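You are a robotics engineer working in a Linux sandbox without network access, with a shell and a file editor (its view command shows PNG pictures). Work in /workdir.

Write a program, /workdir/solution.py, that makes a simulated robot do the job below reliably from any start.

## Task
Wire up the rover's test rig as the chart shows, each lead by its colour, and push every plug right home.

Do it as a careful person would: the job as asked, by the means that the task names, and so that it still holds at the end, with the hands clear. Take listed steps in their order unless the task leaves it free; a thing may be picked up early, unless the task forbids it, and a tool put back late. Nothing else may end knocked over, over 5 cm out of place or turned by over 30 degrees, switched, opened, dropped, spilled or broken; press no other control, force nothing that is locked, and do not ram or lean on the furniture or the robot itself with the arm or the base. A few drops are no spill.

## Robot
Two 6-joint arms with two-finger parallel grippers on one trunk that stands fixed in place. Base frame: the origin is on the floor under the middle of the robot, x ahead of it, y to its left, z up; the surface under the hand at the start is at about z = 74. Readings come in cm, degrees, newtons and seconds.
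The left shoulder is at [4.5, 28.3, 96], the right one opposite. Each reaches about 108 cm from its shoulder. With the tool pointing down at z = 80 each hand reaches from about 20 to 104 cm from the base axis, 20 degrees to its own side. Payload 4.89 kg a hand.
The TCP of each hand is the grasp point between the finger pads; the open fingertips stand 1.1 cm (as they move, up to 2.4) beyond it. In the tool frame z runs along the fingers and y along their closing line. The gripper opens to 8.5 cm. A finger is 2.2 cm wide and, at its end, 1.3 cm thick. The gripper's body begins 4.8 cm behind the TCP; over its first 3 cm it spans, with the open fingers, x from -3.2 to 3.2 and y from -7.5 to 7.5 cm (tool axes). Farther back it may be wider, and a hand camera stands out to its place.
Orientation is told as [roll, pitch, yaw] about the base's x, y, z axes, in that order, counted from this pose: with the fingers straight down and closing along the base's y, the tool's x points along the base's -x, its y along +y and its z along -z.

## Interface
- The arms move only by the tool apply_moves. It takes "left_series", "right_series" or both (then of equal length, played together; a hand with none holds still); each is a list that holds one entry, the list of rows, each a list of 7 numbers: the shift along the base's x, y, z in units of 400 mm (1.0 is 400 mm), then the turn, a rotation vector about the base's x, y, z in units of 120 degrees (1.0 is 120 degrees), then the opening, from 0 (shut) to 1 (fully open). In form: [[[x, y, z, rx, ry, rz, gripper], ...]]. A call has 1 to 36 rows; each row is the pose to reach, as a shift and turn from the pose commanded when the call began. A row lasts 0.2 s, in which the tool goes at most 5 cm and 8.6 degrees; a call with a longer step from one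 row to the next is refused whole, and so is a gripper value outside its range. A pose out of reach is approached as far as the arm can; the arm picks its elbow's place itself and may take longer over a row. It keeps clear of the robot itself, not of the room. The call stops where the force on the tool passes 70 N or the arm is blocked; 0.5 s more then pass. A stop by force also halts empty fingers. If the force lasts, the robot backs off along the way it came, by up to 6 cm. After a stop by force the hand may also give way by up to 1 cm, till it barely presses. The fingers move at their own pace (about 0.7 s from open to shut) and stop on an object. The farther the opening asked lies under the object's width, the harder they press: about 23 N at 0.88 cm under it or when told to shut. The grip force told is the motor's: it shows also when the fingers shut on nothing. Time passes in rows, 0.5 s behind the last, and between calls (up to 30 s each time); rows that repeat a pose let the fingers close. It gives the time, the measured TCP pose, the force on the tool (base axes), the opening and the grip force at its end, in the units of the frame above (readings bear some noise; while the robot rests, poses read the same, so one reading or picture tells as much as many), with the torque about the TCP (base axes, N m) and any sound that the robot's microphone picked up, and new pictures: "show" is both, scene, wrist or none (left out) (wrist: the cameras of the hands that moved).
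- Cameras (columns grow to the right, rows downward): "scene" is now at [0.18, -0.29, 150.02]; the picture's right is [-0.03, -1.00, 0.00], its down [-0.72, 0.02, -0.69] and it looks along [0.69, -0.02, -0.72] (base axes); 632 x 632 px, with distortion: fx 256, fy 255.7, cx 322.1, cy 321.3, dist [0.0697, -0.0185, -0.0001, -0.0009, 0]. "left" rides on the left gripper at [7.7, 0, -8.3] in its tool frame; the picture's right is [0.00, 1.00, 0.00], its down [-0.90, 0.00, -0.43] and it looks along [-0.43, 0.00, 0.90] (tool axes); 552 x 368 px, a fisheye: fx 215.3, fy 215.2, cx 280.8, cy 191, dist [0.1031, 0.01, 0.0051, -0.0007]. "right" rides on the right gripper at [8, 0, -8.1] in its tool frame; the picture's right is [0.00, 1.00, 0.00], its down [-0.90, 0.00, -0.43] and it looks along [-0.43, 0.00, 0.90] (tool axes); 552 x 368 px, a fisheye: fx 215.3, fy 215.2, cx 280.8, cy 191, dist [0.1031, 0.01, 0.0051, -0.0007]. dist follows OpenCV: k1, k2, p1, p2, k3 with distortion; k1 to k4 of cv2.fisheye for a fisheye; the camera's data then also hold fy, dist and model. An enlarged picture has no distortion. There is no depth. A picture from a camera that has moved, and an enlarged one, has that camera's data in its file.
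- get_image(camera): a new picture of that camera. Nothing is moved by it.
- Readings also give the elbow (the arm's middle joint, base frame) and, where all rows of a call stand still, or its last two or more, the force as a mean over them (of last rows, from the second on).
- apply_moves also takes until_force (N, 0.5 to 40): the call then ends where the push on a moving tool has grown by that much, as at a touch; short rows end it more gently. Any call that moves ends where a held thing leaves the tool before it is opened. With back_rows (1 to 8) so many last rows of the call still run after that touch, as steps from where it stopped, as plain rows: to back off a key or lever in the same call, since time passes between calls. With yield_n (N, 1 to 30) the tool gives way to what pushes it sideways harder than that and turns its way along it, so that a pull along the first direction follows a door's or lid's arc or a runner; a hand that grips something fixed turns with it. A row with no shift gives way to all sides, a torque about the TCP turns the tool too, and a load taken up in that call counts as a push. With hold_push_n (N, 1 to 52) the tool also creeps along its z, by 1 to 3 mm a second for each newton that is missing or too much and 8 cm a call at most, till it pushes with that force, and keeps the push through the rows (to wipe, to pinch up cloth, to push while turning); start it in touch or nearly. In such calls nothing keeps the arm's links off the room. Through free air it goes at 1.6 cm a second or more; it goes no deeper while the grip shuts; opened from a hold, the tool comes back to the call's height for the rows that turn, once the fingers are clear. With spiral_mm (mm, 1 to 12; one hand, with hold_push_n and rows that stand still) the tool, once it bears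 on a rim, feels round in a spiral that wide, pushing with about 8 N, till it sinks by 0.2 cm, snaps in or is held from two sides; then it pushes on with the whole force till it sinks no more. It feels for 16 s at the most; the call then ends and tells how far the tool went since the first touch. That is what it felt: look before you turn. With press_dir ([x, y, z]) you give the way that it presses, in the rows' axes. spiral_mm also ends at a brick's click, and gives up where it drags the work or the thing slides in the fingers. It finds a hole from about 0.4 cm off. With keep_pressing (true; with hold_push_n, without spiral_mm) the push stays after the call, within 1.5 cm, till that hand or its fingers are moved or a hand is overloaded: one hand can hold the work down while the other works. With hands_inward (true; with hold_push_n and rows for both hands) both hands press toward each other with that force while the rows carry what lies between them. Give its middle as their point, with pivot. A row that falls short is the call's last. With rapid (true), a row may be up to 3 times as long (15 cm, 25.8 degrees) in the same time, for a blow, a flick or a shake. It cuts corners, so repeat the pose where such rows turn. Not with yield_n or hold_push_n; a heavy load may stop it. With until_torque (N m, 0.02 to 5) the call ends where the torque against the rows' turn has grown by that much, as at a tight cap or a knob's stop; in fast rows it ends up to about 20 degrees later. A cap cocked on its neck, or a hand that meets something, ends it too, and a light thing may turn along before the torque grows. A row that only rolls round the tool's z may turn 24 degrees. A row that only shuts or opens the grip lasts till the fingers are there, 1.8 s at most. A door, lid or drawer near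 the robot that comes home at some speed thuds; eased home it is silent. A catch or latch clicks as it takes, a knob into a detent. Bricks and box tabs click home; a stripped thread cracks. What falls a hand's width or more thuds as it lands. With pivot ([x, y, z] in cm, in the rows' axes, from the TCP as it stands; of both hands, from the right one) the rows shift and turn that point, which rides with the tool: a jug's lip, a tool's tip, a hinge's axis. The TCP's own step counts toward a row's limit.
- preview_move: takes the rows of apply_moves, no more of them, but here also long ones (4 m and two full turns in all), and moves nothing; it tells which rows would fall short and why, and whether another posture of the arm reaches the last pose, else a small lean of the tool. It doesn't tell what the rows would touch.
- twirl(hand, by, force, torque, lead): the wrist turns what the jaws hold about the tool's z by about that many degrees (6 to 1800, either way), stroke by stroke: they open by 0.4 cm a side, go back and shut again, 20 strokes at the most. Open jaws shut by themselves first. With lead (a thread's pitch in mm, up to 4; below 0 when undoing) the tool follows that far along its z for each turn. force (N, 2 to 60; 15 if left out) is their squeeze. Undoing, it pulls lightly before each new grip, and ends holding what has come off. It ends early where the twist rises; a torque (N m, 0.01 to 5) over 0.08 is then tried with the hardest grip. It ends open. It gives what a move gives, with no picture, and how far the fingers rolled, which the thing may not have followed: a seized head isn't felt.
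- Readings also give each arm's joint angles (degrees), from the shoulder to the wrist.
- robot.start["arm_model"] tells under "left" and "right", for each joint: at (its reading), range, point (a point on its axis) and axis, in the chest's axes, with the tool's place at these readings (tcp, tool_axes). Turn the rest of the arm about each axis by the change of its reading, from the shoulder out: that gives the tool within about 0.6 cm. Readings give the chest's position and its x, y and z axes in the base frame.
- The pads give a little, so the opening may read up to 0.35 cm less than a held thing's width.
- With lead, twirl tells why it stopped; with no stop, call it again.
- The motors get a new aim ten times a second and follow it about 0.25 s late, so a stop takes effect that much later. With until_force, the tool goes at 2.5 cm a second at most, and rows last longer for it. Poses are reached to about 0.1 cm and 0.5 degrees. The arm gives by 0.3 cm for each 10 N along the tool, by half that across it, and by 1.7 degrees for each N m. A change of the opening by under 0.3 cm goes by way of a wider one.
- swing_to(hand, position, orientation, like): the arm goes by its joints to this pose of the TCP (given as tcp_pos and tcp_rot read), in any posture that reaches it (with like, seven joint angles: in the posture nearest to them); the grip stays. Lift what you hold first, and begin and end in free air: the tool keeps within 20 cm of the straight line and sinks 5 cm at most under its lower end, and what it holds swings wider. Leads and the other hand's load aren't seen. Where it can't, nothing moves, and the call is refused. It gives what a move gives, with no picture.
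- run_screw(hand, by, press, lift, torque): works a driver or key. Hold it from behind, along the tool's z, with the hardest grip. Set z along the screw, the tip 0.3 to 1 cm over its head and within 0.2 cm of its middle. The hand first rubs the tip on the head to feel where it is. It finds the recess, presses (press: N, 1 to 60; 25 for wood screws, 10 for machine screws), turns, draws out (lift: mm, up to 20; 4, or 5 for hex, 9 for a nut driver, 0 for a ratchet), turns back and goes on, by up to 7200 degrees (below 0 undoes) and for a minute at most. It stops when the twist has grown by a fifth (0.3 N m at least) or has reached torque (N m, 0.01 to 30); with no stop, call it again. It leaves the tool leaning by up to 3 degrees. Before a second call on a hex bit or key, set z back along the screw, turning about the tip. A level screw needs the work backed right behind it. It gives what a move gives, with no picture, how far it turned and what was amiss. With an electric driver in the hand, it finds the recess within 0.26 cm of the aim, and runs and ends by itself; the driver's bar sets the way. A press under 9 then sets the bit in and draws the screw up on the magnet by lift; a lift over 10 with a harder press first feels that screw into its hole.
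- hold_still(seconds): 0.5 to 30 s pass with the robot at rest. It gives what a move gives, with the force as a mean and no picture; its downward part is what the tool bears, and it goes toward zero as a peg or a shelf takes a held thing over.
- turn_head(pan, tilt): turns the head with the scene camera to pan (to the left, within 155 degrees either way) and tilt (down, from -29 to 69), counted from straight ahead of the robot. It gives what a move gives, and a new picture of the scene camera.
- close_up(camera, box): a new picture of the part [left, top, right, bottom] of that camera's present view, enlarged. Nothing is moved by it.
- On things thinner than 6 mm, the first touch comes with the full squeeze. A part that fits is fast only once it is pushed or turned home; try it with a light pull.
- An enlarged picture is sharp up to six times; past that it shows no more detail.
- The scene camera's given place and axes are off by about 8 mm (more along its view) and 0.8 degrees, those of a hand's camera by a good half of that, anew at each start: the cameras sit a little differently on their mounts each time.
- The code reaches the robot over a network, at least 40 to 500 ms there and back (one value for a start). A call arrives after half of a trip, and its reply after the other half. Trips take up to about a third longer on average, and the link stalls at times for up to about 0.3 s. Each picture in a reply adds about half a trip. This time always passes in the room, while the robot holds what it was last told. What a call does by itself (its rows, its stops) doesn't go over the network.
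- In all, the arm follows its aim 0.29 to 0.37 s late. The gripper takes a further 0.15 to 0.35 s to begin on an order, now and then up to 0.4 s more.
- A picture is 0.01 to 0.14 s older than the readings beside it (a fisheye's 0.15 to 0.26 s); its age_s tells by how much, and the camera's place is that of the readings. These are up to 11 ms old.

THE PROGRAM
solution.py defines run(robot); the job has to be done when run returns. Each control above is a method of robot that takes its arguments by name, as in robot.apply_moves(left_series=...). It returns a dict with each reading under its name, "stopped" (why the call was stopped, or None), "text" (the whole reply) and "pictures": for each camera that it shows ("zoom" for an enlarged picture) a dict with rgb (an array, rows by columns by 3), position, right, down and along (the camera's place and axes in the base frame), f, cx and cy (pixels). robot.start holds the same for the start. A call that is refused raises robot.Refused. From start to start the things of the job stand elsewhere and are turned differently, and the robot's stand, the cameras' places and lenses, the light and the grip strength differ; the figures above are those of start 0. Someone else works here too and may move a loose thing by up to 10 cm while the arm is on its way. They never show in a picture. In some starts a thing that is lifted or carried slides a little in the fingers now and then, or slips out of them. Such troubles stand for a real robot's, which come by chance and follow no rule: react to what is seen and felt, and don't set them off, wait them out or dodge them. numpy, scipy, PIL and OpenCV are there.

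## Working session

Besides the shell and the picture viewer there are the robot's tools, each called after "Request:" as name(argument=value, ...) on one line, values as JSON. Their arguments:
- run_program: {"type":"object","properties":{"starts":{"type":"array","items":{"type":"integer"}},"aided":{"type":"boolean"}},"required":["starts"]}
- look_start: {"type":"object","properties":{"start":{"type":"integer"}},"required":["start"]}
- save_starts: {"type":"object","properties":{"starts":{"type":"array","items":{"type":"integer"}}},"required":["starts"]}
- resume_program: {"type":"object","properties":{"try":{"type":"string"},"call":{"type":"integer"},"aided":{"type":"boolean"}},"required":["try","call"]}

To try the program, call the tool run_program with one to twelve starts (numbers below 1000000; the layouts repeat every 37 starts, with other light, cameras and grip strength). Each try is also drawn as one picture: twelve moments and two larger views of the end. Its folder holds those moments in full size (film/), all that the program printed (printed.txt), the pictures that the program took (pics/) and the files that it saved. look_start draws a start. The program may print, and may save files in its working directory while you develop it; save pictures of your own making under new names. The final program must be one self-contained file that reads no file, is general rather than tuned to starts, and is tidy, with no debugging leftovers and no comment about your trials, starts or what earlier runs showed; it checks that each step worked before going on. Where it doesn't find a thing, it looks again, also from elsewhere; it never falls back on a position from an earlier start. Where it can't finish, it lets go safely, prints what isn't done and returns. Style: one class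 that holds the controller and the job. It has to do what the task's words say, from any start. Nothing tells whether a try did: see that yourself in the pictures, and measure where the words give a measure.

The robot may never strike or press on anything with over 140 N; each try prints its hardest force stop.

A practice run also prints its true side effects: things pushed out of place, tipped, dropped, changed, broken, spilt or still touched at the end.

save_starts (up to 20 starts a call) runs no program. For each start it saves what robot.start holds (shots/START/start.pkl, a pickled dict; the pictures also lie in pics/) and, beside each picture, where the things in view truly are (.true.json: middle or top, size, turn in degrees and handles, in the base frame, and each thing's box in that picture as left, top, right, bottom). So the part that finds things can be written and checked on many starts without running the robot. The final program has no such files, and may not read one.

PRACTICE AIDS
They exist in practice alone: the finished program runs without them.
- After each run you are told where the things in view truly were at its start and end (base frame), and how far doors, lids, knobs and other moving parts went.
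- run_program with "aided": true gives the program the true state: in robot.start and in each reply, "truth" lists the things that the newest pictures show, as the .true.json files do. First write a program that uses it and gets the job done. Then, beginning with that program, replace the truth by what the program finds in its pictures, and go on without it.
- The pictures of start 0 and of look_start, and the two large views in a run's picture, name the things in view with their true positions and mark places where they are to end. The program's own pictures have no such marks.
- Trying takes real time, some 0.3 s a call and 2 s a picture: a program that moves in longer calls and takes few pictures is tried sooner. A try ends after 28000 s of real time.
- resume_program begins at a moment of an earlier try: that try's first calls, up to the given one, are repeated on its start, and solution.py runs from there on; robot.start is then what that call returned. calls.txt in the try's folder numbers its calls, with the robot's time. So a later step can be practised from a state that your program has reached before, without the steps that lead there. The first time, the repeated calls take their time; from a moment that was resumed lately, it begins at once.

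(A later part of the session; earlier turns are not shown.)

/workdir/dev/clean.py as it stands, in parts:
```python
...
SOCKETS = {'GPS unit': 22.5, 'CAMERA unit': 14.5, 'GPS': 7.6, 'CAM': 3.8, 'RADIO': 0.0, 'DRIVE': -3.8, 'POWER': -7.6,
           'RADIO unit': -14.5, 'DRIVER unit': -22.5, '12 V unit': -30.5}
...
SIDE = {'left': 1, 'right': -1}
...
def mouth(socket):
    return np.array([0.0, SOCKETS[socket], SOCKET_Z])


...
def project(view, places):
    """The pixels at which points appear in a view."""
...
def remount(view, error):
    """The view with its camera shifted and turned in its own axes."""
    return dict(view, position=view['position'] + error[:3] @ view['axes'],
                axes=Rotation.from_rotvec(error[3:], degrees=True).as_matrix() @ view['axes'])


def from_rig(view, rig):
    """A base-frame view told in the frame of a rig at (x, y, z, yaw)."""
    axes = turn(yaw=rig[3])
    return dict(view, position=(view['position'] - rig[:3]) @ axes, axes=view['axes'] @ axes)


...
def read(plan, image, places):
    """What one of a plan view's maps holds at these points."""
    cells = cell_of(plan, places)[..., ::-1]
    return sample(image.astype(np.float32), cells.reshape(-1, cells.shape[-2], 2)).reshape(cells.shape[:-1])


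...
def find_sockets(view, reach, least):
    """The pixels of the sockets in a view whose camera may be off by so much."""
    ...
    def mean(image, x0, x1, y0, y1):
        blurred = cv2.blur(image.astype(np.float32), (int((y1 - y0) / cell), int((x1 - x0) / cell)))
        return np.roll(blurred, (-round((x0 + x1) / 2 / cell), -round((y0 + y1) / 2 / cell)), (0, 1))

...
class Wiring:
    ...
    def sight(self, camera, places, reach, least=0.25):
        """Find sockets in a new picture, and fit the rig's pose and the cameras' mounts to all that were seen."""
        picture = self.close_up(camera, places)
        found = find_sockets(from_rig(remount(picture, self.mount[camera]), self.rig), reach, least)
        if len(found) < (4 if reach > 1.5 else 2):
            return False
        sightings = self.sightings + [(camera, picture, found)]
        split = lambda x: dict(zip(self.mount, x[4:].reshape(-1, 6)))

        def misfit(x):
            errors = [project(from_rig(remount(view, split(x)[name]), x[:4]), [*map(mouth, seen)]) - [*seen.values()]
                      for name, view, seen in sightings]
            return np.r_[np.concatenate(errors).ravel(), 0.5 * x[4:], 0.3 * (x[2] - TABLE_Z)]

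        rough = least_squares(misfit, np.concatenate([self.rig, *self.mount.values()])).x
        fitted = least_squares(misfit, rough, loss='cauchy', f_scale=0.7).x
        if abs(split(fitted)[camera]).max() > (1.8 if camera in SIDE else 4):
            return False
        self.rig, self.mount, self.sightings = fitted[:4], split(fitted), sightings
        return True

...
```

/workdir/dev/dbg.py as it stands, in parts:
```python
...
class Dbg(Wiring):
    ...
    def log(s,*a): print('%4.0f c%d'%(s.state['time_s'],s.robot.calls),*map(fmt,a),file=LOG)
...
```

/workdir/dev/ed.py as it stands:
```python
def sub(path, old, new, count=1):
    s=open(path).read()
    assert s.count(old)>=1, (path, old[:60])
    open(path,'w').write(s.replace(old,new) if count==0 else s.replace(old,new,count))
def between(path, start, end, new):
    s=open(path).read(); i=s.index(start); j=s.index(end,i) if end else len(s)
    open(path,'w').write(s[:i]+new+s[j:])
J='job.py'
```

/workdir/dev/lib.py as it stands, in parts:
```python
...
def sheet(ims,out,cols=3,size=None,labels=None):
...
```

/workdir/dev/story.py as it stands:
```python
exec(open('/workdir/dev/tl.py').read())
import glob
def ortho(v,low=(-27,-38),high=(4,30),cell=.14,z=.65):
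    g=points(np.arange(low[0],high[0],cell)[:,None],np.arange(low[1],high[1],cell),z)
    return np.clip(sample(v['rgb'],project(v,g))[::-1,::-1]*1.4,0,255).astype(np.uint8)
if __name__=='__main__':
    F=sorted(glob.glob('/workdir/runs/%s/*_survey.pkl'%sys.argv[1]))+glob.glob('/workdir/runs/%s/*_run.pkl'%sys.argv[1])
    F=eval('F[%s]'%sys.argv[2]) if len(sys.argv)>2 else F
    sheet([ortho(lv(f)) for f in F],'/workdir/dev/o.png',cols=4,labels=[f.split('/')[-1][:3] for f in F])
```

```bash
cd /workdir/runs/023_start113 && cut -c1-260 log.txt | head -50; ls pics | head -70 | tr '\n' ' '
```

```text
   9 c5 sight left False 0 [77.5  2.5 74.   0. ] {left:[0. 0. 0. 0. 0. 0.] right:[0. 0. 0. 0. 0. 0.] scene:[0. 0. 0. 0. 0. 0.]}
  35 c18 sight right False 0 [79.59  1.58 74.06  0.34] {left:[-0.01  0.04 -0.1  -0.28 -0.33  0.38] right:[0. 0. 0. 0. 0. 0.] scene:[0. 0. 0. 0. 0. 0.]}
  41 c20 sight right False 0 [79.59  1.58 74.06  0.34] {left:[-0.01  0.04 -0.1  -0.28 -0.33  0.38] right:[0. 0. 0. 0. 0. 0.] scene:[0. 0. 0. 0. 0. 0.]}
  47 c22 sight right False 0 [79.59  1.58 74.06  0.34] {left:[-0.01  0.04 -0.1  -0.28 -0.33  0.38] right:[0. 0. 0. 0. 0. 0.] scene:[0. 0. 0. 0. 0. 0.]}
  52 c24 sight right False 0 [79.59  1.58 74.06  0.34] {left:[-0.01  0.04 -0.1  -0.28 -0.33  0.38] right:[0. 0. 0. 0. 0. 0.] scene:[0. 0. 0. 0. 0. 0.]}
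  57 c26 sight right False 0 [79.59  1.58 74.06  0.34] {left:[-0.01  0.04 -0.1  -0.28 -0.33  0.38] right:[0. 0. 0. 0. 0. 0.] scene:[0. 0. 0. 0. 0. 0.]}
  61 c28 sight right False 0 [79.59  1.58 74.06  0.34] {left:[-0.01  0.04 -0.1  -0.28 -0.33  0.38] right:[0. 0. 0. 0. 0. 0.] scene:[0. 0. 0. 0. 0. 0.]}
  72 c33 sight left False 0 [77.5  2.5 74.   0. ] {left:[0. 0. 0. 0. 0. 0.] right:[0. 0. 0. 0. 0. 0.] scene:[0. 0. 0. 0. 0. 0.]}
  97 c46 sight right False 0 [79.54  1.5  73.98 -0.  ] {left:[-0.08 -0.03 -0.06 -0.22 -0.3   0.07] right:[0. 0. 0. 0. 0. 0.] scene:[0. 0. 0. 0. 0. 0.]}
 101 c48 sight right False 0 [79.54  1.5  73.98 -0.  ] {left:[-0.08 -0.03 -0.06 -0.22 -0.3   0.07] right:[0. 0. 0. 0. 0. 0.] scene:[0. 0. 0. 0. 0. 0.]}
 106 c50 sight right False 0 [79.54  1.5  73.98 -0.  ] {left:[-0.08 -0.03 -0.06 -0.22 -0.3   0.07] right:[0. 0. 0. 0. 0. 0.] scene:[0. 0. 0. 0. 0. 0.]}
 111 c52 sight right False 0 [79.54  1.5  73.98 -0.  ] {left:[-0.08 -0.03 -0.06 -0.22 -0.3   0.07] right:[0. 0. 0. 0. 0. 0.] scene:[0. 0. 0. 0. 0. 0.]}
 115 c54 sight right False 0 [79.54  1.5  73.98 -0.  ] {left:[-0.08 -0.03 -0.06 -0.22 -0.3   0.07] right:[0. 0. 0. 0. 0. 0.] scene:[0. 0. 0. 0. 0. 0.]}
 119 c56 sight right False 0 [79.54  1.5  73.98 -0.  ] {left:[-0.08 -0.03 -0.06 -0.22 -0.3   0.07] right:[0. 0. 0. 0. 0. 0.] scene:[0. 0. 0. 0. 0. 0.]}
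 130 c61 sight left False 0 [78.5  2.  74.   0. ] {left:[0. 0. 0. 0. 0. 0.] right:[0. 0. 0. 0. 0. 0.] scene:[0. 0. 0. 0. 0. 0.]}
 156 c74 sight right False 0 [79.52  1.51 74.05  0.04] {left:[-0.07 -0.05 -0.13 -0.05 -0.33  0.13] right:[0. 0. 0. 0. 0. 0.] scene:[0. 0. 0. 0. 0. 0.]}
 161 c76 sight right False 0 [79.52  1.51 74.05  0.04] {left:[-0.07 -0.05 -0.13 -0.05 -0.33  0.13] right:[0. 0. 0. 0. 0. 0.] scene:[0. 0. 0. 0. 0. 0.]}
 166 c78 sight right False 0 [79.52  1.51 74.05  0.04] {left:[-0.07 -0.05 -0.13 -0.05 -0.33  0.13] right:[0. 0. 0. 0. 0. 0.] scene:[0. 0. 0. 0. 0. 0.]}
 171 c80 sight right False 0 [79.52  1.51 74.05  0.04] {left:[-0.07 -0.05 -0.13 -0.05 -0.33  0.13] right:[0. 0. 0. 0. 0. 0.] scene:[0. 0. 0. 0. 0. 0.]}
 176 c82 sight right False 0 [79.52  1.51 74.05  0.04] {left:[-0.07 -0.05 -0.13 -0.05 -0.33  0.13] right:[0. 0. 0. 0. 0. 0.] scene:[0. 0. 0. 0. 0. 0.]}
 180 c84 sight right False 0 [79.52  1.51 74.05  0.04] {left:[-0.07 -0.05 -0.13 -0.05 -0.33  0.13] right:[0. 0. 0. 0. 0. 0.] scene:[0. 0. 0. 0. 0. 0.]}
 214 c102 sight right False 0 [79.57  1.49 74.03 -0.02] {left:[-0.05 -0.02 -0.07 -0.12 -0.19  0.07] right:[0. 0. 0. 0. 0. 0.] scene:[0. 0. 0. 0. 0. 0.]}
 220 c104 sight right False 0 [79.57  1.49 74.03 -0.02] {left:[-0.05 -0.02 -0.07 -0.12 -0.19  0.07] right:[0. 0. 0. 0. 0. 0.] scene:[0. 0. 0. 0. 0. 0.]}
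 225 c106 sight right False 0 [79.57  1.49 74.03 -0.02] {left:[-0.05 -0.02 -0.07 -0.12 -0.19  0.07] right:[0. 0. 0. 0. 0. 0.] scene:[0. 0. 0. 0. 0. 0.]}
 230 c108 sight right False 0 [79.57  1.49 74.03 -0.02] {left:[-0.05 -0.02 -0.07 -0.12 -0.19  0.07] right:[0. 0. 0. 0. 0. 0.] scene:[0. 0. 0. 0. 0. 0.]}
 235 c110 sight right False 0 [79.57  1.49 74.03 -0.02] {left:[-0.05 -0.02 -0.07 -0.12 -0.19  0.07] right:[0. 0. 0. 0. 0. 0.] scene:[0. 0. 0. 0. 0. 0.]}
 239 c112 sight right False 0 [79.57  1.49 74.03 -0.02] {left:[-0.05 -0.02 -0.07 -0.12 -0.19  0.07] right:[0. 0. 0. 0. 0. 0.] scene:[0. 0. 0. 0. 0. 0.]}
 244 c114    pic 1 run
 244 c114 END {GPS unit:0 CAMERA unit:0 GPS:0 CAM:0 RADIO:0 DRIVE:0 POWER:0 RADIO unit:0 DRIVER unit:0 12 V unit:0} ((w [-6.12  9.9   0.57] -15 90) (w [-7.52  4.4   0.57] -15 90) (b [-10.42  22.11   0.57] 4 90) (b [-10.02  16.51   0.57] 4 90) (y [ -8.31 -15.12
000_left.json 000_left.png 000_right.json 000_right.png 000_scene.json 000_scene.png 003_scene.json 003_scene.png 005_zoom.json 005_zoom.png 008_zoom.json 008_zoom.png 011_zoom.json 011_zoom.png 013_zoom.json 013_zoom.png 016_zoom.json 016_zoom.png 018_zoom.json 018_zoom.png 022_zoom.json 022_zoom.png 025_zoom.json 025_zoom.png 028_zoom.json 028_zoom.png 031_zoom.json 031_zoom.png 033_zoom.json 033_zoom.png 036_zoom.json 036_zoom.png 038_scene.json 038_scene.png 039_scene.json 039_scene.png 041_zoom.json 041_zoom.png 044_zoom.json 044_zoom.png 047_zoom.json 047_zoom.png 049_zoom.json 049_zoom.png 052_zoom.json 052_zoom.png 054_zoom.json 054_zoom.png 058_zoom.json 058_zoom.png 061_zoom.json 061_zoom.png 063_zoom.json 063_zoom.png 066_zoom.json 066_zoom.png 068_zoom.json 068_zoom.png 071_zoom.json 071_zoom.png 073_scene.json 073_scene.png 074_scene.json 074_scene.png 076_zoom.json 076_zoom.png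 079_zoom.json 079_zoom.png 081_zoom.json 081_zoom.png 
```

```bash
cd /workdir/dev && cat > t30.py <<'E'
exec(open('/workdir/dev/tl.py').read())
import json
from PIL import Image
def load(run,n):
    j=json.load(open('/workdir/runs/%s/pics/%s.json'%(run,n))); rgb=np.array(Image.open('/workdir/runs/%s/pics/%s.png'%(run,n)).convert('RGB'))
    u,_,v=np.linalg.svd(np.array([j['right'],j['down'],j['along']],float))
    return dict(j,rgb=rgb,axes=u@v,position=np.array(j['position'],float))
if __name__=='__main__':
    rig=np.array([79.5,1.5,74,0]); ims=[]
    for n in ('008','022','025','028','031','036'):
        v=from_rig(load('023_start113',n+'_zoom'),rig); im=v['rgb'].copy()
        f=find_sockets(v,3.2,.25); f1=find_sockets(v,1.2,.25)
        for s in SOCKETS:
            q=project(v,mouth(s)); cv2.circle(im,tuple(np.int32(np.clip(q,-999,999))),3,(255,0,255),-1)
        for s,q in f.items(): cv2.circle(im,tuple(np.int32(q)),6,(0,255,0),1)
        print(n,list(f),list(f1)); ims.append(im)
    sheet(ims,'o.png',cols=3)
E
python3 t30.py
```

```text
008 ['GPS', 'CAM', 'RADIO', 'DRIVE', 'POWER'] ['GPS', 'CAM', 'RADIO', 'DRIVE', 'POWER']
022 ['GPS', 'CAM', 'RADIO', 'DRIVE', 'POWER'] ['GPS', 'CAM', 'RADIO', 'DRIVE', 'POWER']
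025 ['GPS', 'CAM', 'RADIO', 'DRIVE', 'POWER'] ['CAM', 'RADIO', 'DRIVE', 'POWER']
028 ['CAM', 'RADIO', 'DRIVE', 'POWER'] ['RADIO', 'DRIVE', 'POWER']
031 ['RADIO', 'DRIVE', 'POWER', 'RADIO unit'] ['RADIO', 'DRIVE', 'POWER']
036 ['POWER', 'RADIO unit', 'DRIVER unit'] ['POWER', 'RADIO unit', 'DRIVER unit']
```

View /workdir/dev/o.png

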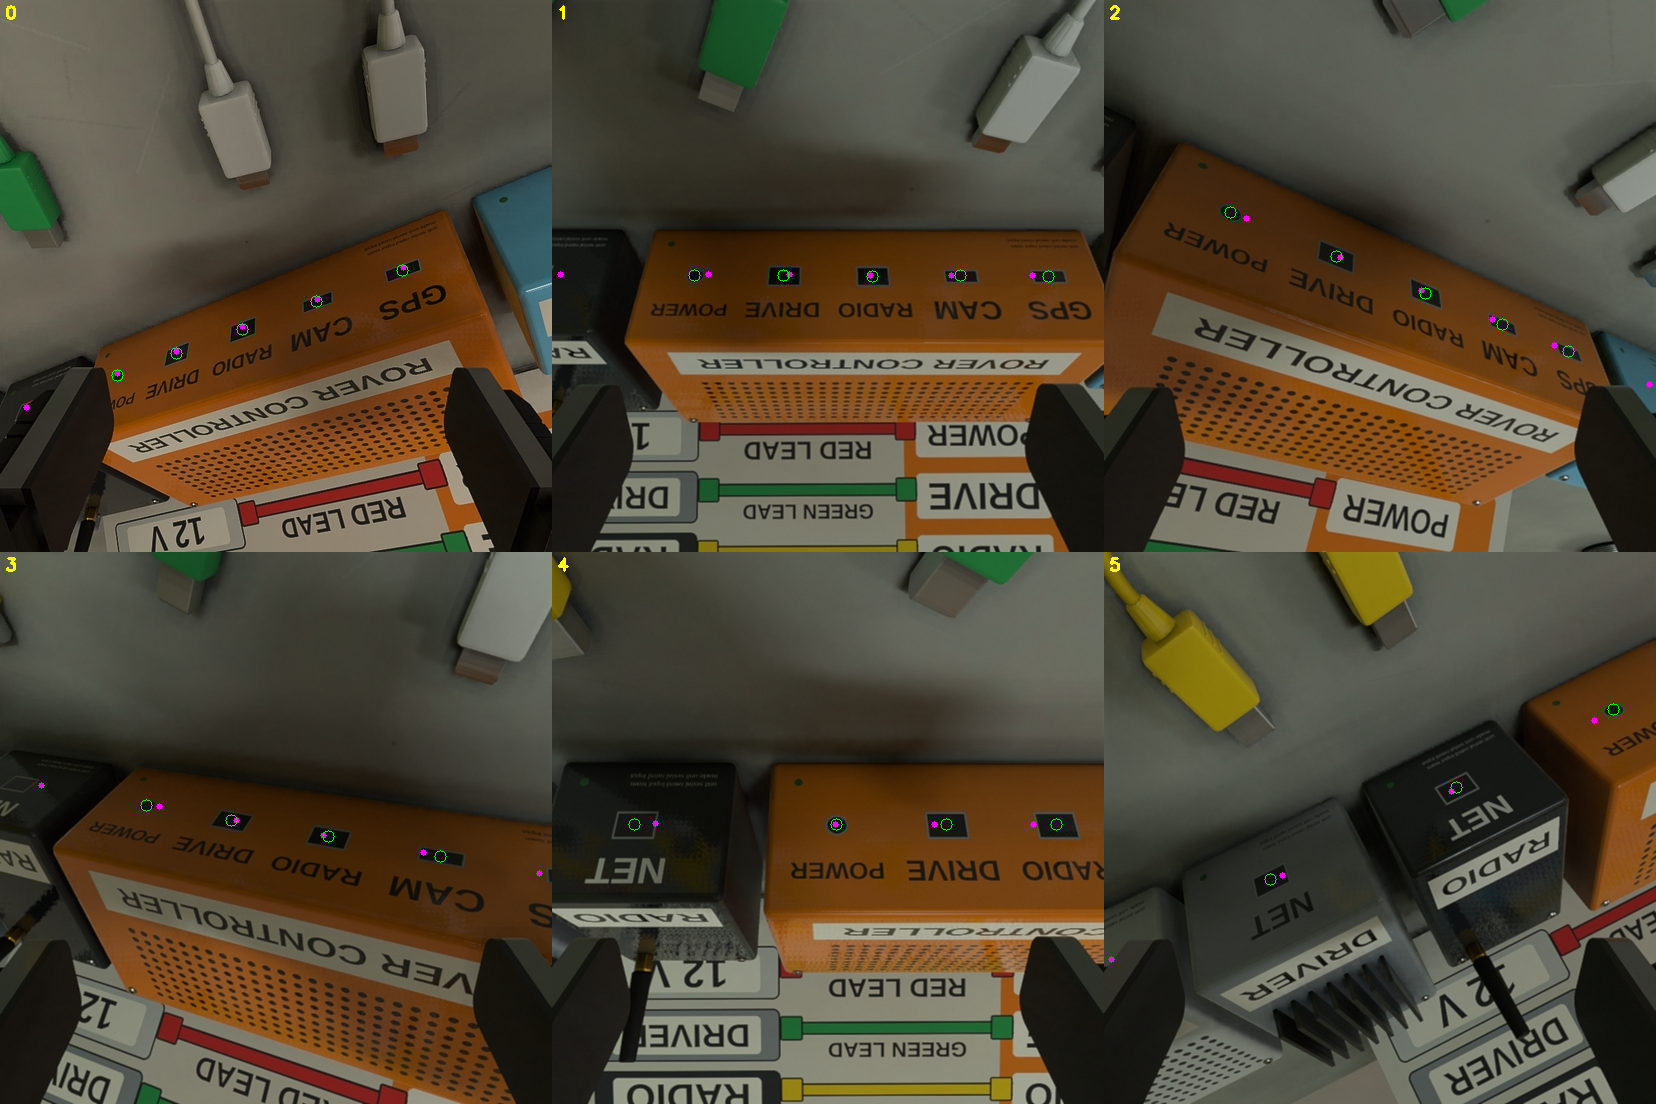

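```bash
cd /workdir/dev && python3 - <<'E'
import glob,re,numpy as np
M={}
for f in sorted(glob.glob('/workdir/runs/*/log.txt')):
    for l in open(f):
        if 'sight scene' in l:
            m=re.findall(r'(left|right|scene):\[([^\]]*)\]',l)
            if len(m)==3: M[f.split('/')[-2].split('_')[1]]=[np.array(b.split(),float) for a,b in m]
A=np.array(list(M.values())); np.set_printoptions(precision=2,suppress=True,linewidth=200)
print(len(A)); H=A[:,:2].reshape(-1,6); print(H.std(0),abs(H).max(0)); print(np.sort(H[:,2])); print(A[:,2].std(0),abs(A[:,2]).max(0))
E
python3 - <<'E'
__name__='x'
exec(open('/workdir/dev/t30.py').read())
rig=np.array([79.5,1.5,74,0]); S=[]
for n in ('022','025','028','031','033','036'):
    v=from_rig(load('023_start113',n+'_zoom'),rig); S.append((v,find_sockets(v,3.2,.25)))
for usef in (0,1):
    def mis(x): return np.r_[np.concatenate([project(dict(remount(v,x[:6]),f=v['f']*(1+x[6]*usef),fy=v.get('fy',v['f'])*(1+x[6]*usef)),[*map(mouth,s)])-[*s.values()] for v,s in S]).ravel(),.5*x]
    r=least_squares(mis,np.zeros(7),loss='cauchy',f_scale=.7); print(r.x,np.sqrt((r.fun[:-7]**2).mean()))
E
```

```text
57
[0.29 0.32 0.57 0.28 0.28 0.29] [1.08 1.02 1.74 0.76 0.8  1.  ]
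[-1.74 -1.5  -1.26 -1.13 -0.98 -0.97 -0.91 -0.9  -0.9  -0.88 -0.73 -0.72 -0.64 -0.62 -0.59 -0.58 -0.58 -0.56 -0.52 -0.51 -0.5  -0.5  -0.46 -0.45 -0.43 -0.4  -0.4  -0.36 -0.35 -0.32 -0.32 -0.31 -0.31
 -0.3  -0.27 -0.27 -0.27 -0.26 -0.25 -0.24 -0.23 -0.23 -0.21 -0.2  -0.17 -0.15 -0.15 -0.15 -0.13 -0.12 -0.11 -0.08 -0.07 -0.05 -0.04 -0.04 -0.03 -0.03 -0.02  0.    0.01  0.02  0.03  0.05  0.05  0.06
  0.06  0.06  0.07  0.07  0.08  0.11  0.16  0.17  0.18  0.18  0.23  0.23  0.24  0.24  0.25  0.25  0.26  0.27  0.29  0.29  0.3   0.34  0.34  0.39  0.4   0.47  0.49  0.55  0.56  0.58  0.59  0.6   0.67
  0.72  0.76  0.76  0.77  0.85  0.86  0.88  0.89  0.97  0.97  0.97  0.99  1.1   1.15  1.39]
[0.34 0.19 1.05 0.39 0.44 0.34] [0.92 0.45 3.11 1.28 1.12 0.99]
[-0.15 -0.02  1.86 -0.07 -0.57 -0.13  0.  ] 0.5043343077076065
[-0.18 -0.02  1.62 -0.06 -0.65 -0.13  0.01] 0.49705974655228985
```

```bash
cd /workdir/dev && python3 - <<'E'
exec(open('ed.py').read())
sub(J,"if abs(split(fitted)[camera]).max() > (1.8 if camera in SIDE else 4):","if abs(split(fitted)[camera] / [1, 1, 2, 1, 1, 1]).max() > (2 if camera in SIDE else 3.5):")
E
cat acts.py; python3 acts.py 023_start111 | cut -c1-200; python3 story.py 023_start111 0:20
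```

```text
import sys,re
def acts(run):
    out=[]; cur=None
    for l in open('/workdir/runs/%s/log.txt'%run):
        m=re.search(r'pic (\d+) survey',l)
        if m: cur=[m.group(1)]; out.append(cur); continue
        if cur is None: continue
        b=re.sub(r' +',' ',l.split(None,2)[2].strip()) if len(l.split(None,2))>2 else ''
        if b.startswith('PLAN'): cur.append(re.sub(r'\[ ','[',b[5:]).replace(' None',''))
        elif b.startswith('hover'): cur.append('hov'+(b[b.index('{'):] if '{' in b else ' lost'))
        elif b.startswith('FETCH') and 'False' in b: cur.append(b)
        elif b.startswith(('UNPLUG','TOPPLE','SEARCH','DRAW_BACK')): cur.append(b)
        elif b.startswith('way'): cur.append(b)
        elif b.startswith('brush ->'): cur.append('brush='+b[9:10])
        elif b.startswith('TOW'): cur.append('TOW')
        elif b.startswith('tow ->'): cur.append('tow='+b[7:])
        elif b.startswith('pinch'): m=re.search(r'-> (\w+) ([\d.]+)',b); cur.append('p%s%s'%(m.group(1)[0],m.group(2)))
        elif b.startswith('free_spot'): cur.append('spot'+b[b.index('->')+2:].replace(' 0.65',''))
        elif b.startswith('inspect') and 'False' in b: cur.append('inspFalse')
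        elif b.startswith('mv') and ('force:6' in b or 'force:30' in b or 'thud' in b or 'pop' in b or 'spiral' in b or 'force:8' in b):
            cur.append('<%s%s>'%(re.search(r'\{(.*?)\}',b).group(1).replace('until_force:','F'),''.join(' '+w for w in ('STOP'*('stopped' in b),'pop'*('pop' in b),'thud'*('thud' in b),'snap'*('snap' in b)) if w)))
        elif b.startswith('press_home'): cur.append('HOME' if 'True' in b else 'NOSNAP')
    return out
if __name__=='__main__':
    A=acts(sys.argv[1]); A=eval('A[%s]'%sys.argv[2]) if len(sys.argv)>2 else A
    for a in A: print(' '.join(a)[:330])
1 (GPS unit) w[-9.12 9.38] y15 s0.80 {risk:0.00 room:2.08} hov{} grip [-0.12 -0. 0. ] 15.12 2.03 pT1.78 HOME
5 (GPS) w[-7.12 4. ] y-30 s0.79 {risk:0.00 room:1.32} hov{} grip [-0.12 -0. 0. ] -25.55 1.42 pT1.80
8 SEARCH white pT0.17
13 (GPS) w[-24.62 20.5 ] y141 s0.78 {risk:0.00 room:5.44} hov{blue:[0. 3.25]} grip [-0.12 -0. 0. ] -45.00 4.77 way [ 0.25 -0.75 0. ] brush=T pF2.60
16 (GPS) w[-25.25 19.38] y132 s0.80 {risk:0.00 room:4.62} hov{blue:[0. 4.54]} grip [-0.12 -0. 0. ] -45.00 4.81 way [-0.5 0.75 0. ] brush=T pF2.59
19 (GPS) w[-24.5 22.88] y120 s0.80 {risk:0.00 room:4.95} hov{} grip [-0.12 -0. 0. ] -63.00 4.83 TOW pT0.31 tow=None
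22 (GPS) w[-26.25 18.62] y129 s0.80 {risk:0.00 room:6.12} hov{blue:[0. 5.99]} grip [-0.12 -0. 0. ] -48.00 6.07 way [0. 0.75 0. ] brush=T pF2.60
25 (GPS) w[-26.25 18.25] y138 s0.76 {risk:0.00 room:5.58} hov{blue:[0. 4.12]} grip [-0.12 -0. 0. ] -36.00 6.06 way [0. 0.75 0. ] brush=T pF2.61
28 (GPS) w[-26.25 20.12] y135 s0.78 {risk:0.00 room:5.96} hov{blue:[0. 3.24]} grip [-0.12 -0. 0. ] -48.00 5.53 TOW pT0.27 tow=None
31 (GPS) w[-28.38 16. ] y159 s0.78 {risk:0.00 room:8.82} hov lost
33 (GPS) w[-28.38 16. ] y159 s0.79 {risk:0.00 room:8.82} hov lost TOW tow=None
36 (GPS) w[-28.38 16. ] y159 s0.78 {risk:0.00 room:8.82} hov lost
38 (GPS) w[-28.38 16. ] y159 s0.79 {risk:0.00 room:8.82} hov lost TOW tow=None
41 (GPS) w[-28.38 16. ] y159 s0.79 {risk:0.00 room:8.82} hov lost
43 (DRIVER unit) g[-7.5 -7.12] y9 s0.77 {risk:0.00 room:2.09} hov{} grip [-0.12 0. 0. ] 9.21 2.12 pT1.78 <F8.80 STOP> HOME
47 (DRIVE) g[-8.38 -1.75] y36 s0.79 {risk:0.00 room:4.59} hov{} grip [-0.12 0. 0. ] 33.97 4.70 pT1.80
50 SEARCH green pT0.17
55 (DRIVE) g[-26.25 -16.25] y-153 s0.72 {risk:0.00 room:10.63} hov{yellow:[0. 3.34]} grip [-0.12 0. 0. ] 30.00 10.12 way [ 0. -0.75 0. ] brush=T pT1.79 spot [-20. -9.]
58 (DRIVE) g[-22.38 -10.38] y-156 s0.70 {risk:0.00 room:6.25} hov{} grip [-0.12 -0. 0. ] 24.00 6.25 pT1.81 spot [-20. -12.]
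60 (DRIVE) g[-22.12 -13.12] y-138 s0.74 {risk:0.00 room:5.13} hov{yellow:[0. 2.53]} grip [-0.12 -0. 0. ] 42.00 5.17 way [0. 0. 0.] brush=T pT1.81 spot [-20. -7.]
63 (DRIVE) g[-21.88 -8.12] y-156 s0.71 {risk:0.00 room:6.29} hov{} grip [-0.12 -0. 0. ] 27.00 6.56 pT1.81 spot [-20. -10.]
65 (DRIVE) g[-21.5 -11.12] y-135 s0.75 {risk:0.00 room:5.90} hov{} grip [-0.12 0. 0. ] 45.00 5.86 pT1.75 spot [-19. -12.]
67 (DRIVE) g[-20.75 -12.38] y-129 s0.77 {risk:0.00 room:4.95} hov{yellow:[0. 1.85]} grip [-0.12 -0. 0. ] 51.00 4.91 way [0. 0. 0.] brush=T pT1.81 spot [-18. -12.]
70 (DRIVE) g[-19.88 -12.38] y-129 s0.77 {risk:0.00 room:4.27} hov{yellow:[0. 2.23]} grip [-0.12 -0. 0. ] 51.00 4.29 way [0. 0. 0.] brush=T pT1.82 spot [-20. -12.]
73 (DRIVE) g[-21.38 -12.62] y-129 s0.77 {risk:0.00 room:5.28} hov{yellow:[0. 2.15]} grip [-0.12 0. 0. ] 54.00 5.42 way [0. 0. 0.] brush=T pT1.79 spot [-18. -12.]
76 (DRIVE) g[-20.12 -12.38] y-129 s0.76 {risk:0.00 room:4.47} hov{yellow:[0. 2.09]} grip [-0.12 -0. 0. ] 51.00 4.53 way [0. 0. 0.] brush=T pT1.80 spot [-17. -12.]
79 (DRIVE) g[-20.38 -11.75] y-138 s0.74 {risk:0.00 room:4.39} hov{yellow:[0. 0.99]} grip [-0.12 0. 0. ] 45.00 4.58 way [0. 0. 0.] brush=T pT1.80 spot [-20. -12.]
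82 (DRIVE) g[-21.62 -12.38] y-129 s0.77 {risk:0.00 room:5.63} hov{yellow:[0. 1.32]} grip [-0.12 -0. 0. ] 51.00 5.63 way [0. 0. 0.] brush=T pT1.82 spot [-19. -12.]
85 (CAM) b[-12.75 15.12] y9 s0.85 {risk:0.24 room:1.79} hov{white:[0. 1.71]} grip [-0.12 0. 0. ] 8.12 1.72 way [0. 0. 0.] brush=T pT1.81 <F8.00 STOP> HOME
90 (CAMERA unit) b[-13.25 20.5 ] y48 s0.86 {risk:0.00 room:5.67} hov{} grip [-0.12 -0. 0. ] 49.02 5.56 pT1.79 <F8.30 STOP> HOME
94 DRAW_BACK GPS hov lost
96 DRAW_BACK GPS hov lost
98 (RADIO) y[-10. -13.88] y12 s0.75 {risk:0.57 room:2.01} hov{green:[0. 0.42]} grip [-0.12 0. 0. ] 12.32 2.04 way [0. 0. 0.] brush=T pT1.80 HOME
103 (RADIO unit) y[-8.62 -19.38] y-24 s0.65 {risk:0.00 room:1.61} hov{green:[0. 7.24]} grip [-0.12 -0. 0. ] -23.98 1.65 way [0. 0.25 0. ] brush=T pT1.82 <F8.40 STOP> HOME
108 (POWER) r[-8.88 -25.5 ] y21 s0.82 {risk:0.06 room:1.92} hov{} grip [-0.12 0. 0. ] 21.54 2.00 pT1.78 HOME
112 (12 V unit) r[-6.25 -30.38] y-39 s0.78 {risk:0.00 room:2.33} hov{} grip [-0.12 -0. 0. ] -38.20 2.46 pT1.78 <F6.20 STOP> HOME
116 pT1.82 pT1.79 pT1.83 pT1.81 pT1.79 pT1.79 pT1.79 pT1.82
```

View /workdir/dev/o.png

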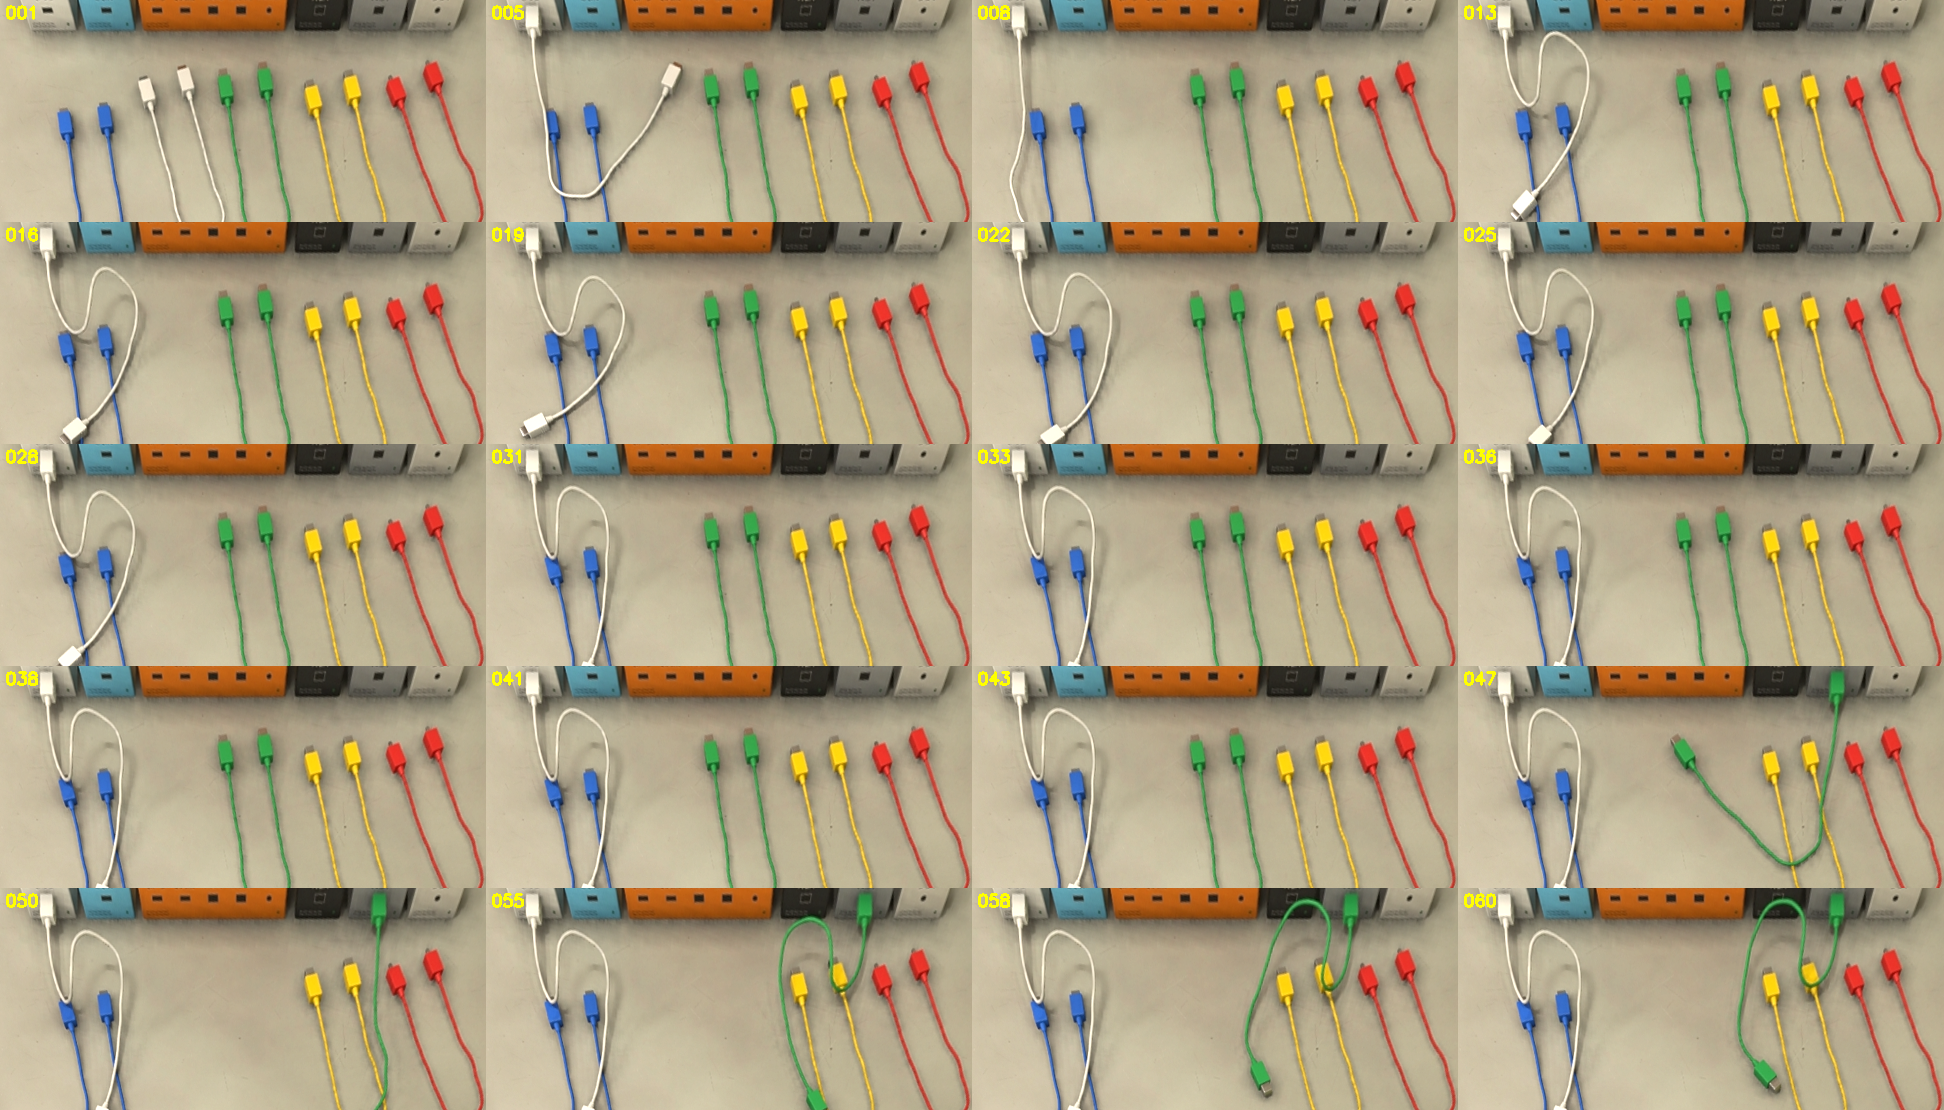

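```bash
cd /workdir && ls shots | head -3; python3 - <<'E'
import pickle,glob
s=pickle.load(open(sorted(glob.glob('/workdir/shots/*/start.pkl'))[0],'rb'))
for h in ('left','right'):
    m=s['arm_model'][h]; print(h,m['range'],m['at'])
E
grep -n "facing" dev/job.py | cut -c1-170
```

```text
0
1
10
left [[-170.0, 170.0], [-95.0, 112.0], [0.0, 0.0], [2.0, 164.0], [-66.0, 273.0], [-170.0, 170.0], [-175.0, 175.0]] [6.09, 6.16, 0.0, 98.37, 104.55, 89.98, 6.13]
right [[-170.0, 170.0], [-95.0, 112.0], [0.0, 0.0], [2.0, 164.0], [-66.0, 273.0], [-170.0, 170.0], [-175.0, 175.0]] [-8.04, 14.65, 0.0, 93.01, 107.73, 90.13, -8.09]
255:            place, yaw = plug['place'] + turn(yaw=plug['yaw']) @ [along, across, 0], facing(plug['yaw']) + twist
342:            yaw = facing(plug['yaw'])
348:            if distance(found, plug) < 1.2 and abs(facing(found['yaw']) - yaw) < 20:
355:        if facing(plug['yaw']) != plug['yaw']:
415:        behind = put(points(-5, 0, 0), plug['place'], facing(plug['yaw']))
416:        _, plan = self.overlook(hand, lean, behind, facing(plug['yaw']), 12.5)
426:            reached = self.reach_left(hand, place, tool_axes(facing(yaw), lean)) > 0
430:        if choices and self.pinch(hand, place, tool_axes(facing(yaw), lean), 0.06, gap=1.1):
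500:        if self.holds(hand) and facing(plug['yaw']) == plug['yaw']:
518:        hand, lean = self.choose_hand((self.plugs[socket]['place'], facing(self.plugs[socket]['yaw']))) or (None, 0)
524:        lying = (self.plugs[socket]['place'], facing(self.plugs[socket]['yaw']))
530:            yaw = 0 if facing(plug['yaw']) == plug['yaw'] else np.copysign(80, plug['yaw'])
```

```bash
cd /workdir/dev && sed -i "s/('UNPLUG','TOPPLE','SEARCH','DRAW_BACK')/('UNPLUG','TOPPLE','SEARCH','DRAW_BACK','REEL','THROWN')/" acts.py && for r in 115 120; do echo == $r; python3 acts.py 023_start$r | sed -E 's/\{risk[^}]*\}//; s/grip \[[^]]*\] [-0-9.]+ [-0-9.]+//; s/way \[[^]]*\]//; s/ +/ /g' | cut -c1-130 | head -42; done; python3 story.py 023_start115 0:28
```

```text
== 115
1 DRAW_BACK CAM hov{} TOW pT0.24 tow=None
4 DRAW_BACK CAMERA unit hov{} TOW pT0.20 tow=None
7 (GPS unit) w[-11.12 9.5 ] y21 s0.81 hov{} pT1.79 HOME
11 (GPS) w[-3.5 2.88] y-6 s0.82 hov{} pT1.80 THROWN
14 SEARCH white REEL_IN GPS pT0.21
19 (GPS) w[-25.38 21.38] y174 s0.67 hov{blue:[0. 5.58]} brush=T pF2.60
22 (GPS) w[-25.25 21.75] y168 s0.63 hov lost TOW pT0.36 tow=None
25 (GPS) w[-25.25 21.75] y168 s0.64 hov{blue:[1.36 0. ]} brush=T pT1.34 TOPPLE left 0 GPS spot [-12. 10.]
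28 (GPS) w[-15. 6.12] y-162 s0.86 hov lost TOW pF1.08 tow=None
31 (GPS) w[-16.25 5.5 ] y-162 s0.79 hov{green:[0. 3.59]} brush=T pT1.79 spot [-15. 3.]
34 (GPS) w[-16.38 2.25] y-138 s0.86 hov{} pT1.86 spot [-16. 1.]
36 (GPS) w[-16.12 -0.12] y-123 s0.87 hov lost
38 (GPS) w[-16.12 -0.25] y-123 s0.87 hov lost TOW pT0.24 tow=None
41 (GPS) w[-17.12 -0.75] y-120 s0.86 hov{} pT1.82 spot [-11. -1.]
43 (GPS) w[-10.88 -1.88] y-111 s0.86 hov{} pT1.80 <F8.10 STOP> HOME
48 (RADIO) y[-10.12 -15.12] y15 s0.74 hov{} pT1.81 HOME
52 (RADIO unit) y[-8. -20.25] y-36 s0.78 hov{} pT1.80 THROWN
55 SEARCH yellow REEL_IN RADIO unit pT0.24
60 (RADIO unit) y[-25.25 -4.25] y141 s0.71 hov{} pT1.79 spot [-18. -5.]
62 (RADIO unit) y[-21.5 -3.25] y129 s0.75 hov{} pT1.80 spot [-14. -5.]
64 (RADIO unit) y[-18. -2.25] y111 s0.77 hov{} pT1.82 spot [-20. -5.]
66 (RADIO unit) y[-21.75 -3.62] y129 s0.75 hov{} pT1.82 spot [-15. -5.]
68 (RADIO unit) y[-18.5 -2.62] y114 s0.75 hov{} pT1.82 spot [-20. -5.]
70 (RADIO unit) y[-21.75 -3.62] y135 s0.73 hov{} pT1.79 spot [-14. -5.]
72 (RADIO unit) y[-18. -2.38] y111 s0.76 hov{} pT1.81 spot [-20. -5.]
74 (RADIO unit) y[-21.75 -3.88] y135 s0.74 hov{} pT1.82 spot [-14. -5.]
76 (RADIO unit) y[-18.62 -1.88] y111 s0.77 hov{} pT1.78 spot [-20. -5.]
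78 (RADIO unit) y[-21.5 -3.38] y129 s0.75 hov{} pT1.82 spot [-14. -5.]
80 (RADIO unit) y[-18.75 -1.38] y111 s0.77 hov{} pT1.78 spot [-20. -5.]
82 DRAW_BACK 12 V unit hov{} TOW pT0.24 tow=None
85 (POWER) r[-6.38 -28.75] y9 s0.80 hov{} pT1.80 HOME
89 (12 V unit) r[-9. -36.38] y-57 s0.81 hov{} pT1.79 HOME
93 (DRIVER unit) g[-10.5 3.38] y-102 s0.76 hov{yellow:[0. 2.17]} brush=T pT1.81 spot [-14. -1.]
96 (DRIVER unit) g[-13.88 -0.75] y-93 s0.78 hov{yellow:[0. 1.72]} brush=T pT1.79 HOME
101 (DRIVE) g[-18.75 15.62] y108 s0.75 hov{blue:[0. 2.89]} brush=T pT1.78 spot [-10. 2.] <F3 pop>
104 (DRIVE) g[-10. 3.5] y48 s0.79 hov{white:[0. 1.87]} brush=T pT1.81 HOME
111 (GPS) w[-3. 4.5] y-39 s0.67 hov lost
114 (GPS) w[-3. 4.5] y-39 s0.66 hov lost TOW pT0.24 tow=None
117 (GPS) w[-12.25 4.5 ] y-69 s0.61 hov{} pT1.30 TOPPLE left 0 GPS spot [-15. 3.]
119 (GPS) w[-15.38 1.75] y-66 s0.62 hov{} pT1.32 TOPPLE left 0 GPS spot [-11. 3.]
121 (GPS) w[-10.62 1.88] y-48 s0.59 hov{yellow:[0. 1.04] green:[0. 3.42]} TOW pT0.33 tow=None
124 (GPS) w[-14. 5.12] y-45 s0.58 hov{} pT1.27 TOPPLE left 0 GPS spot [-10. 5.]
== 120
1 (DRIVER unit) g[-6.25 -2.62] y0 s0.83 hov{} pT1.79 HOME
5 (DRIVE) g[-6.25 2.62] y33 s0.81 hov{} pT1.83 THROWN
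8 SEARCH green REEL_IN DRIVE pT0.32 <F8 STOP>
13 SEARCH green REEL_IN DRIVE pT0.29
18 (DRIVE) g[-29.12 -11.88] y-162 s0.75 hov{yellow:[0. 0.2] blue:[0. 1.79]} brush=T pT1.78 spot [-20. -7.] < thud>
21 (DRIVE) g[-25.62 0.5 ] y-177 s0.74 hov{} pT1.76 spot [-15. -1.] < pop thud>
23 (GPS unit) w[-10.5 8.5] y-30 s0.78 hov{} pT1.79 HOME
28 (GPS) w[-13.12 2.88] y-45 s0.77 hov{green:[0. 1.93]} brush=T pT1.78 THROWN
32 SEARCH white (GPS) w[-13.7 22.7] y-81 s0.53 hov lost
38 SEARCH white (GPS) w[-13.9 22.7] y-84 s0.52 hov lost TOW pT0.02 tow=None
45 SEARCH white (GPS) w[-13.9 22.7] y-84 s0.54 hov lost
51 SEARCH white (GPS) w[-13.8 22.7] y-84 s0.54 hov lost TOW pT0.00 tow=None
58 SEARCH white (GPS) w[-14. 22.7] y-84 s0.54 hov lost
64 SEARCH white (GPS) w[-13.9 22.7] y-84 s0.52 hov lost TOW pT0.00 tow=None
71 SEARCH white (GPS) w[-13.9 22.7] y-84 s0.52 hov lost
77 SEARCH white (GPS) w[-13.7 22.7] y-81 s0.54 hov lost TOW pT0.00 tow=None
84 SEARCH white (GPS) w[-13.9 22.7] y-84 s0.54 hov lost
90 SEARCH white (GPS) w[-13.8 22.7] y-84 s0.52 hov lost TOW pT0.00 tow=None
97 SEARCH white (GPS) w[-13.9 22.7] y-84 s0.53 hov lost
103 SEARCH white REEL_IN GPS pT0.42 <F8 STOP>
108 SEARCH white REEL_IN GPS pT0.20
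113 DRAW_BACK RADIO unit hov{} TOW pT0.22 tow=None
116 (RADIO) y[-5.5 -10.88] y3 s0.84 hov{yellow:[0. 0.31] green:[0. 0.34] white:[0. 0.2]} brush=T pF2.61
119 (RADIO) y[-5.5 -10.88] y3 s0.83 hov{yellow:[0. 0.21] green:[0. 0.36] white:[0. 0.21]} brush=T pF2.61
122 (RADIO) y[-5.62 -10.88] y3 s0.82 hov{green:[0. 0.28] white:[0. 0.16]} TOW pT0.33 tow=None
125 (RADIO) y[-14.38 -11.62] y-12 s0.83 hov{} pT1.79 HOME
129 (RADIO unit) y[-14. -17.25] y-48 s0.82 hov{} pT1.80 HOME
133 (DRIVER unit) g[-5.38 -6.75] y-78 s0.85 hov{} pT1.29 TOPPLE right 0 DRIVER unit spot [-11. 3.]
135 (DRIVER unit) g[-13. -4.] y-45 s0.64 hov{yellow:[0. 0.27]} pT1.32 TOPPLE right 0 DRIVER unit spot [-12. 3.]
137 (DRIVER unit) g[-10.12 -6.88] y-51 s0.77 hov{} TOW pT0.16 tow=None
140 (POWER) r[-15.38 -26.62] y15 s0.85 hov{} pT1.79 NOSNAP <hold_push_n:17 spiral_mm:5 STOP> NOSNAP <hold_push_n:17 spiral_mm:5 ST
146 (12 V unit) r[-13.38 -31.75] y-60 s0.86 hov{} pT1.81 HOME
150 (DRIVER unit) g[-9.62 -3. ] y-51 s0.72 hov{yellow:[0. 1.33]} brush=F
152 (DRIVER unit) g[-9.62 -2.88] y-51 s0.73 hov{yellow:[0. 1.52]} brush=F
154 (DRIVER unit) g[-9.62 -3.12] y-51 s0.74 hov{yellow:[0. 0.86]} TOW pT0.21 tow=None
157 (DRIVER unit) g[-9.5 0.75] y-48 s0.65 hov{yellow:[0.85 4.65]} brush=T pF2.61
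160 (DRIVER unit) g[-9.75 0.75] y-48 s0.74 hov{yellow:[0. 3.43]} brush=F
162 (DRIVER unit) g[-9.75 0.88] y-48 s0.75 hov{yellow:[0. 3.4]} TOW pT0.33 tow=None
165 (DRIVER unit) g[-10.25 5.88] y-39 s0.68 hov{} pT1.30 TOPPLE right 0 DRIVER unit spot [-10. 7.]
167 (DRIVER unit) g[-9.62 5.62] y-48 s0.69 hov{} pT1.28 TOPPLE right 0 DRIVER unit spot [-9. 7.]
169 (DRIVER unit) g[-8.5 6. ] y-39 s0.64 hov{} TOW pT0.20 tow=None
172 (DRIVE) g[-17.38 31.12] y-135 s0.71 hov{} pT1.79 spot [-17. 31.]
```

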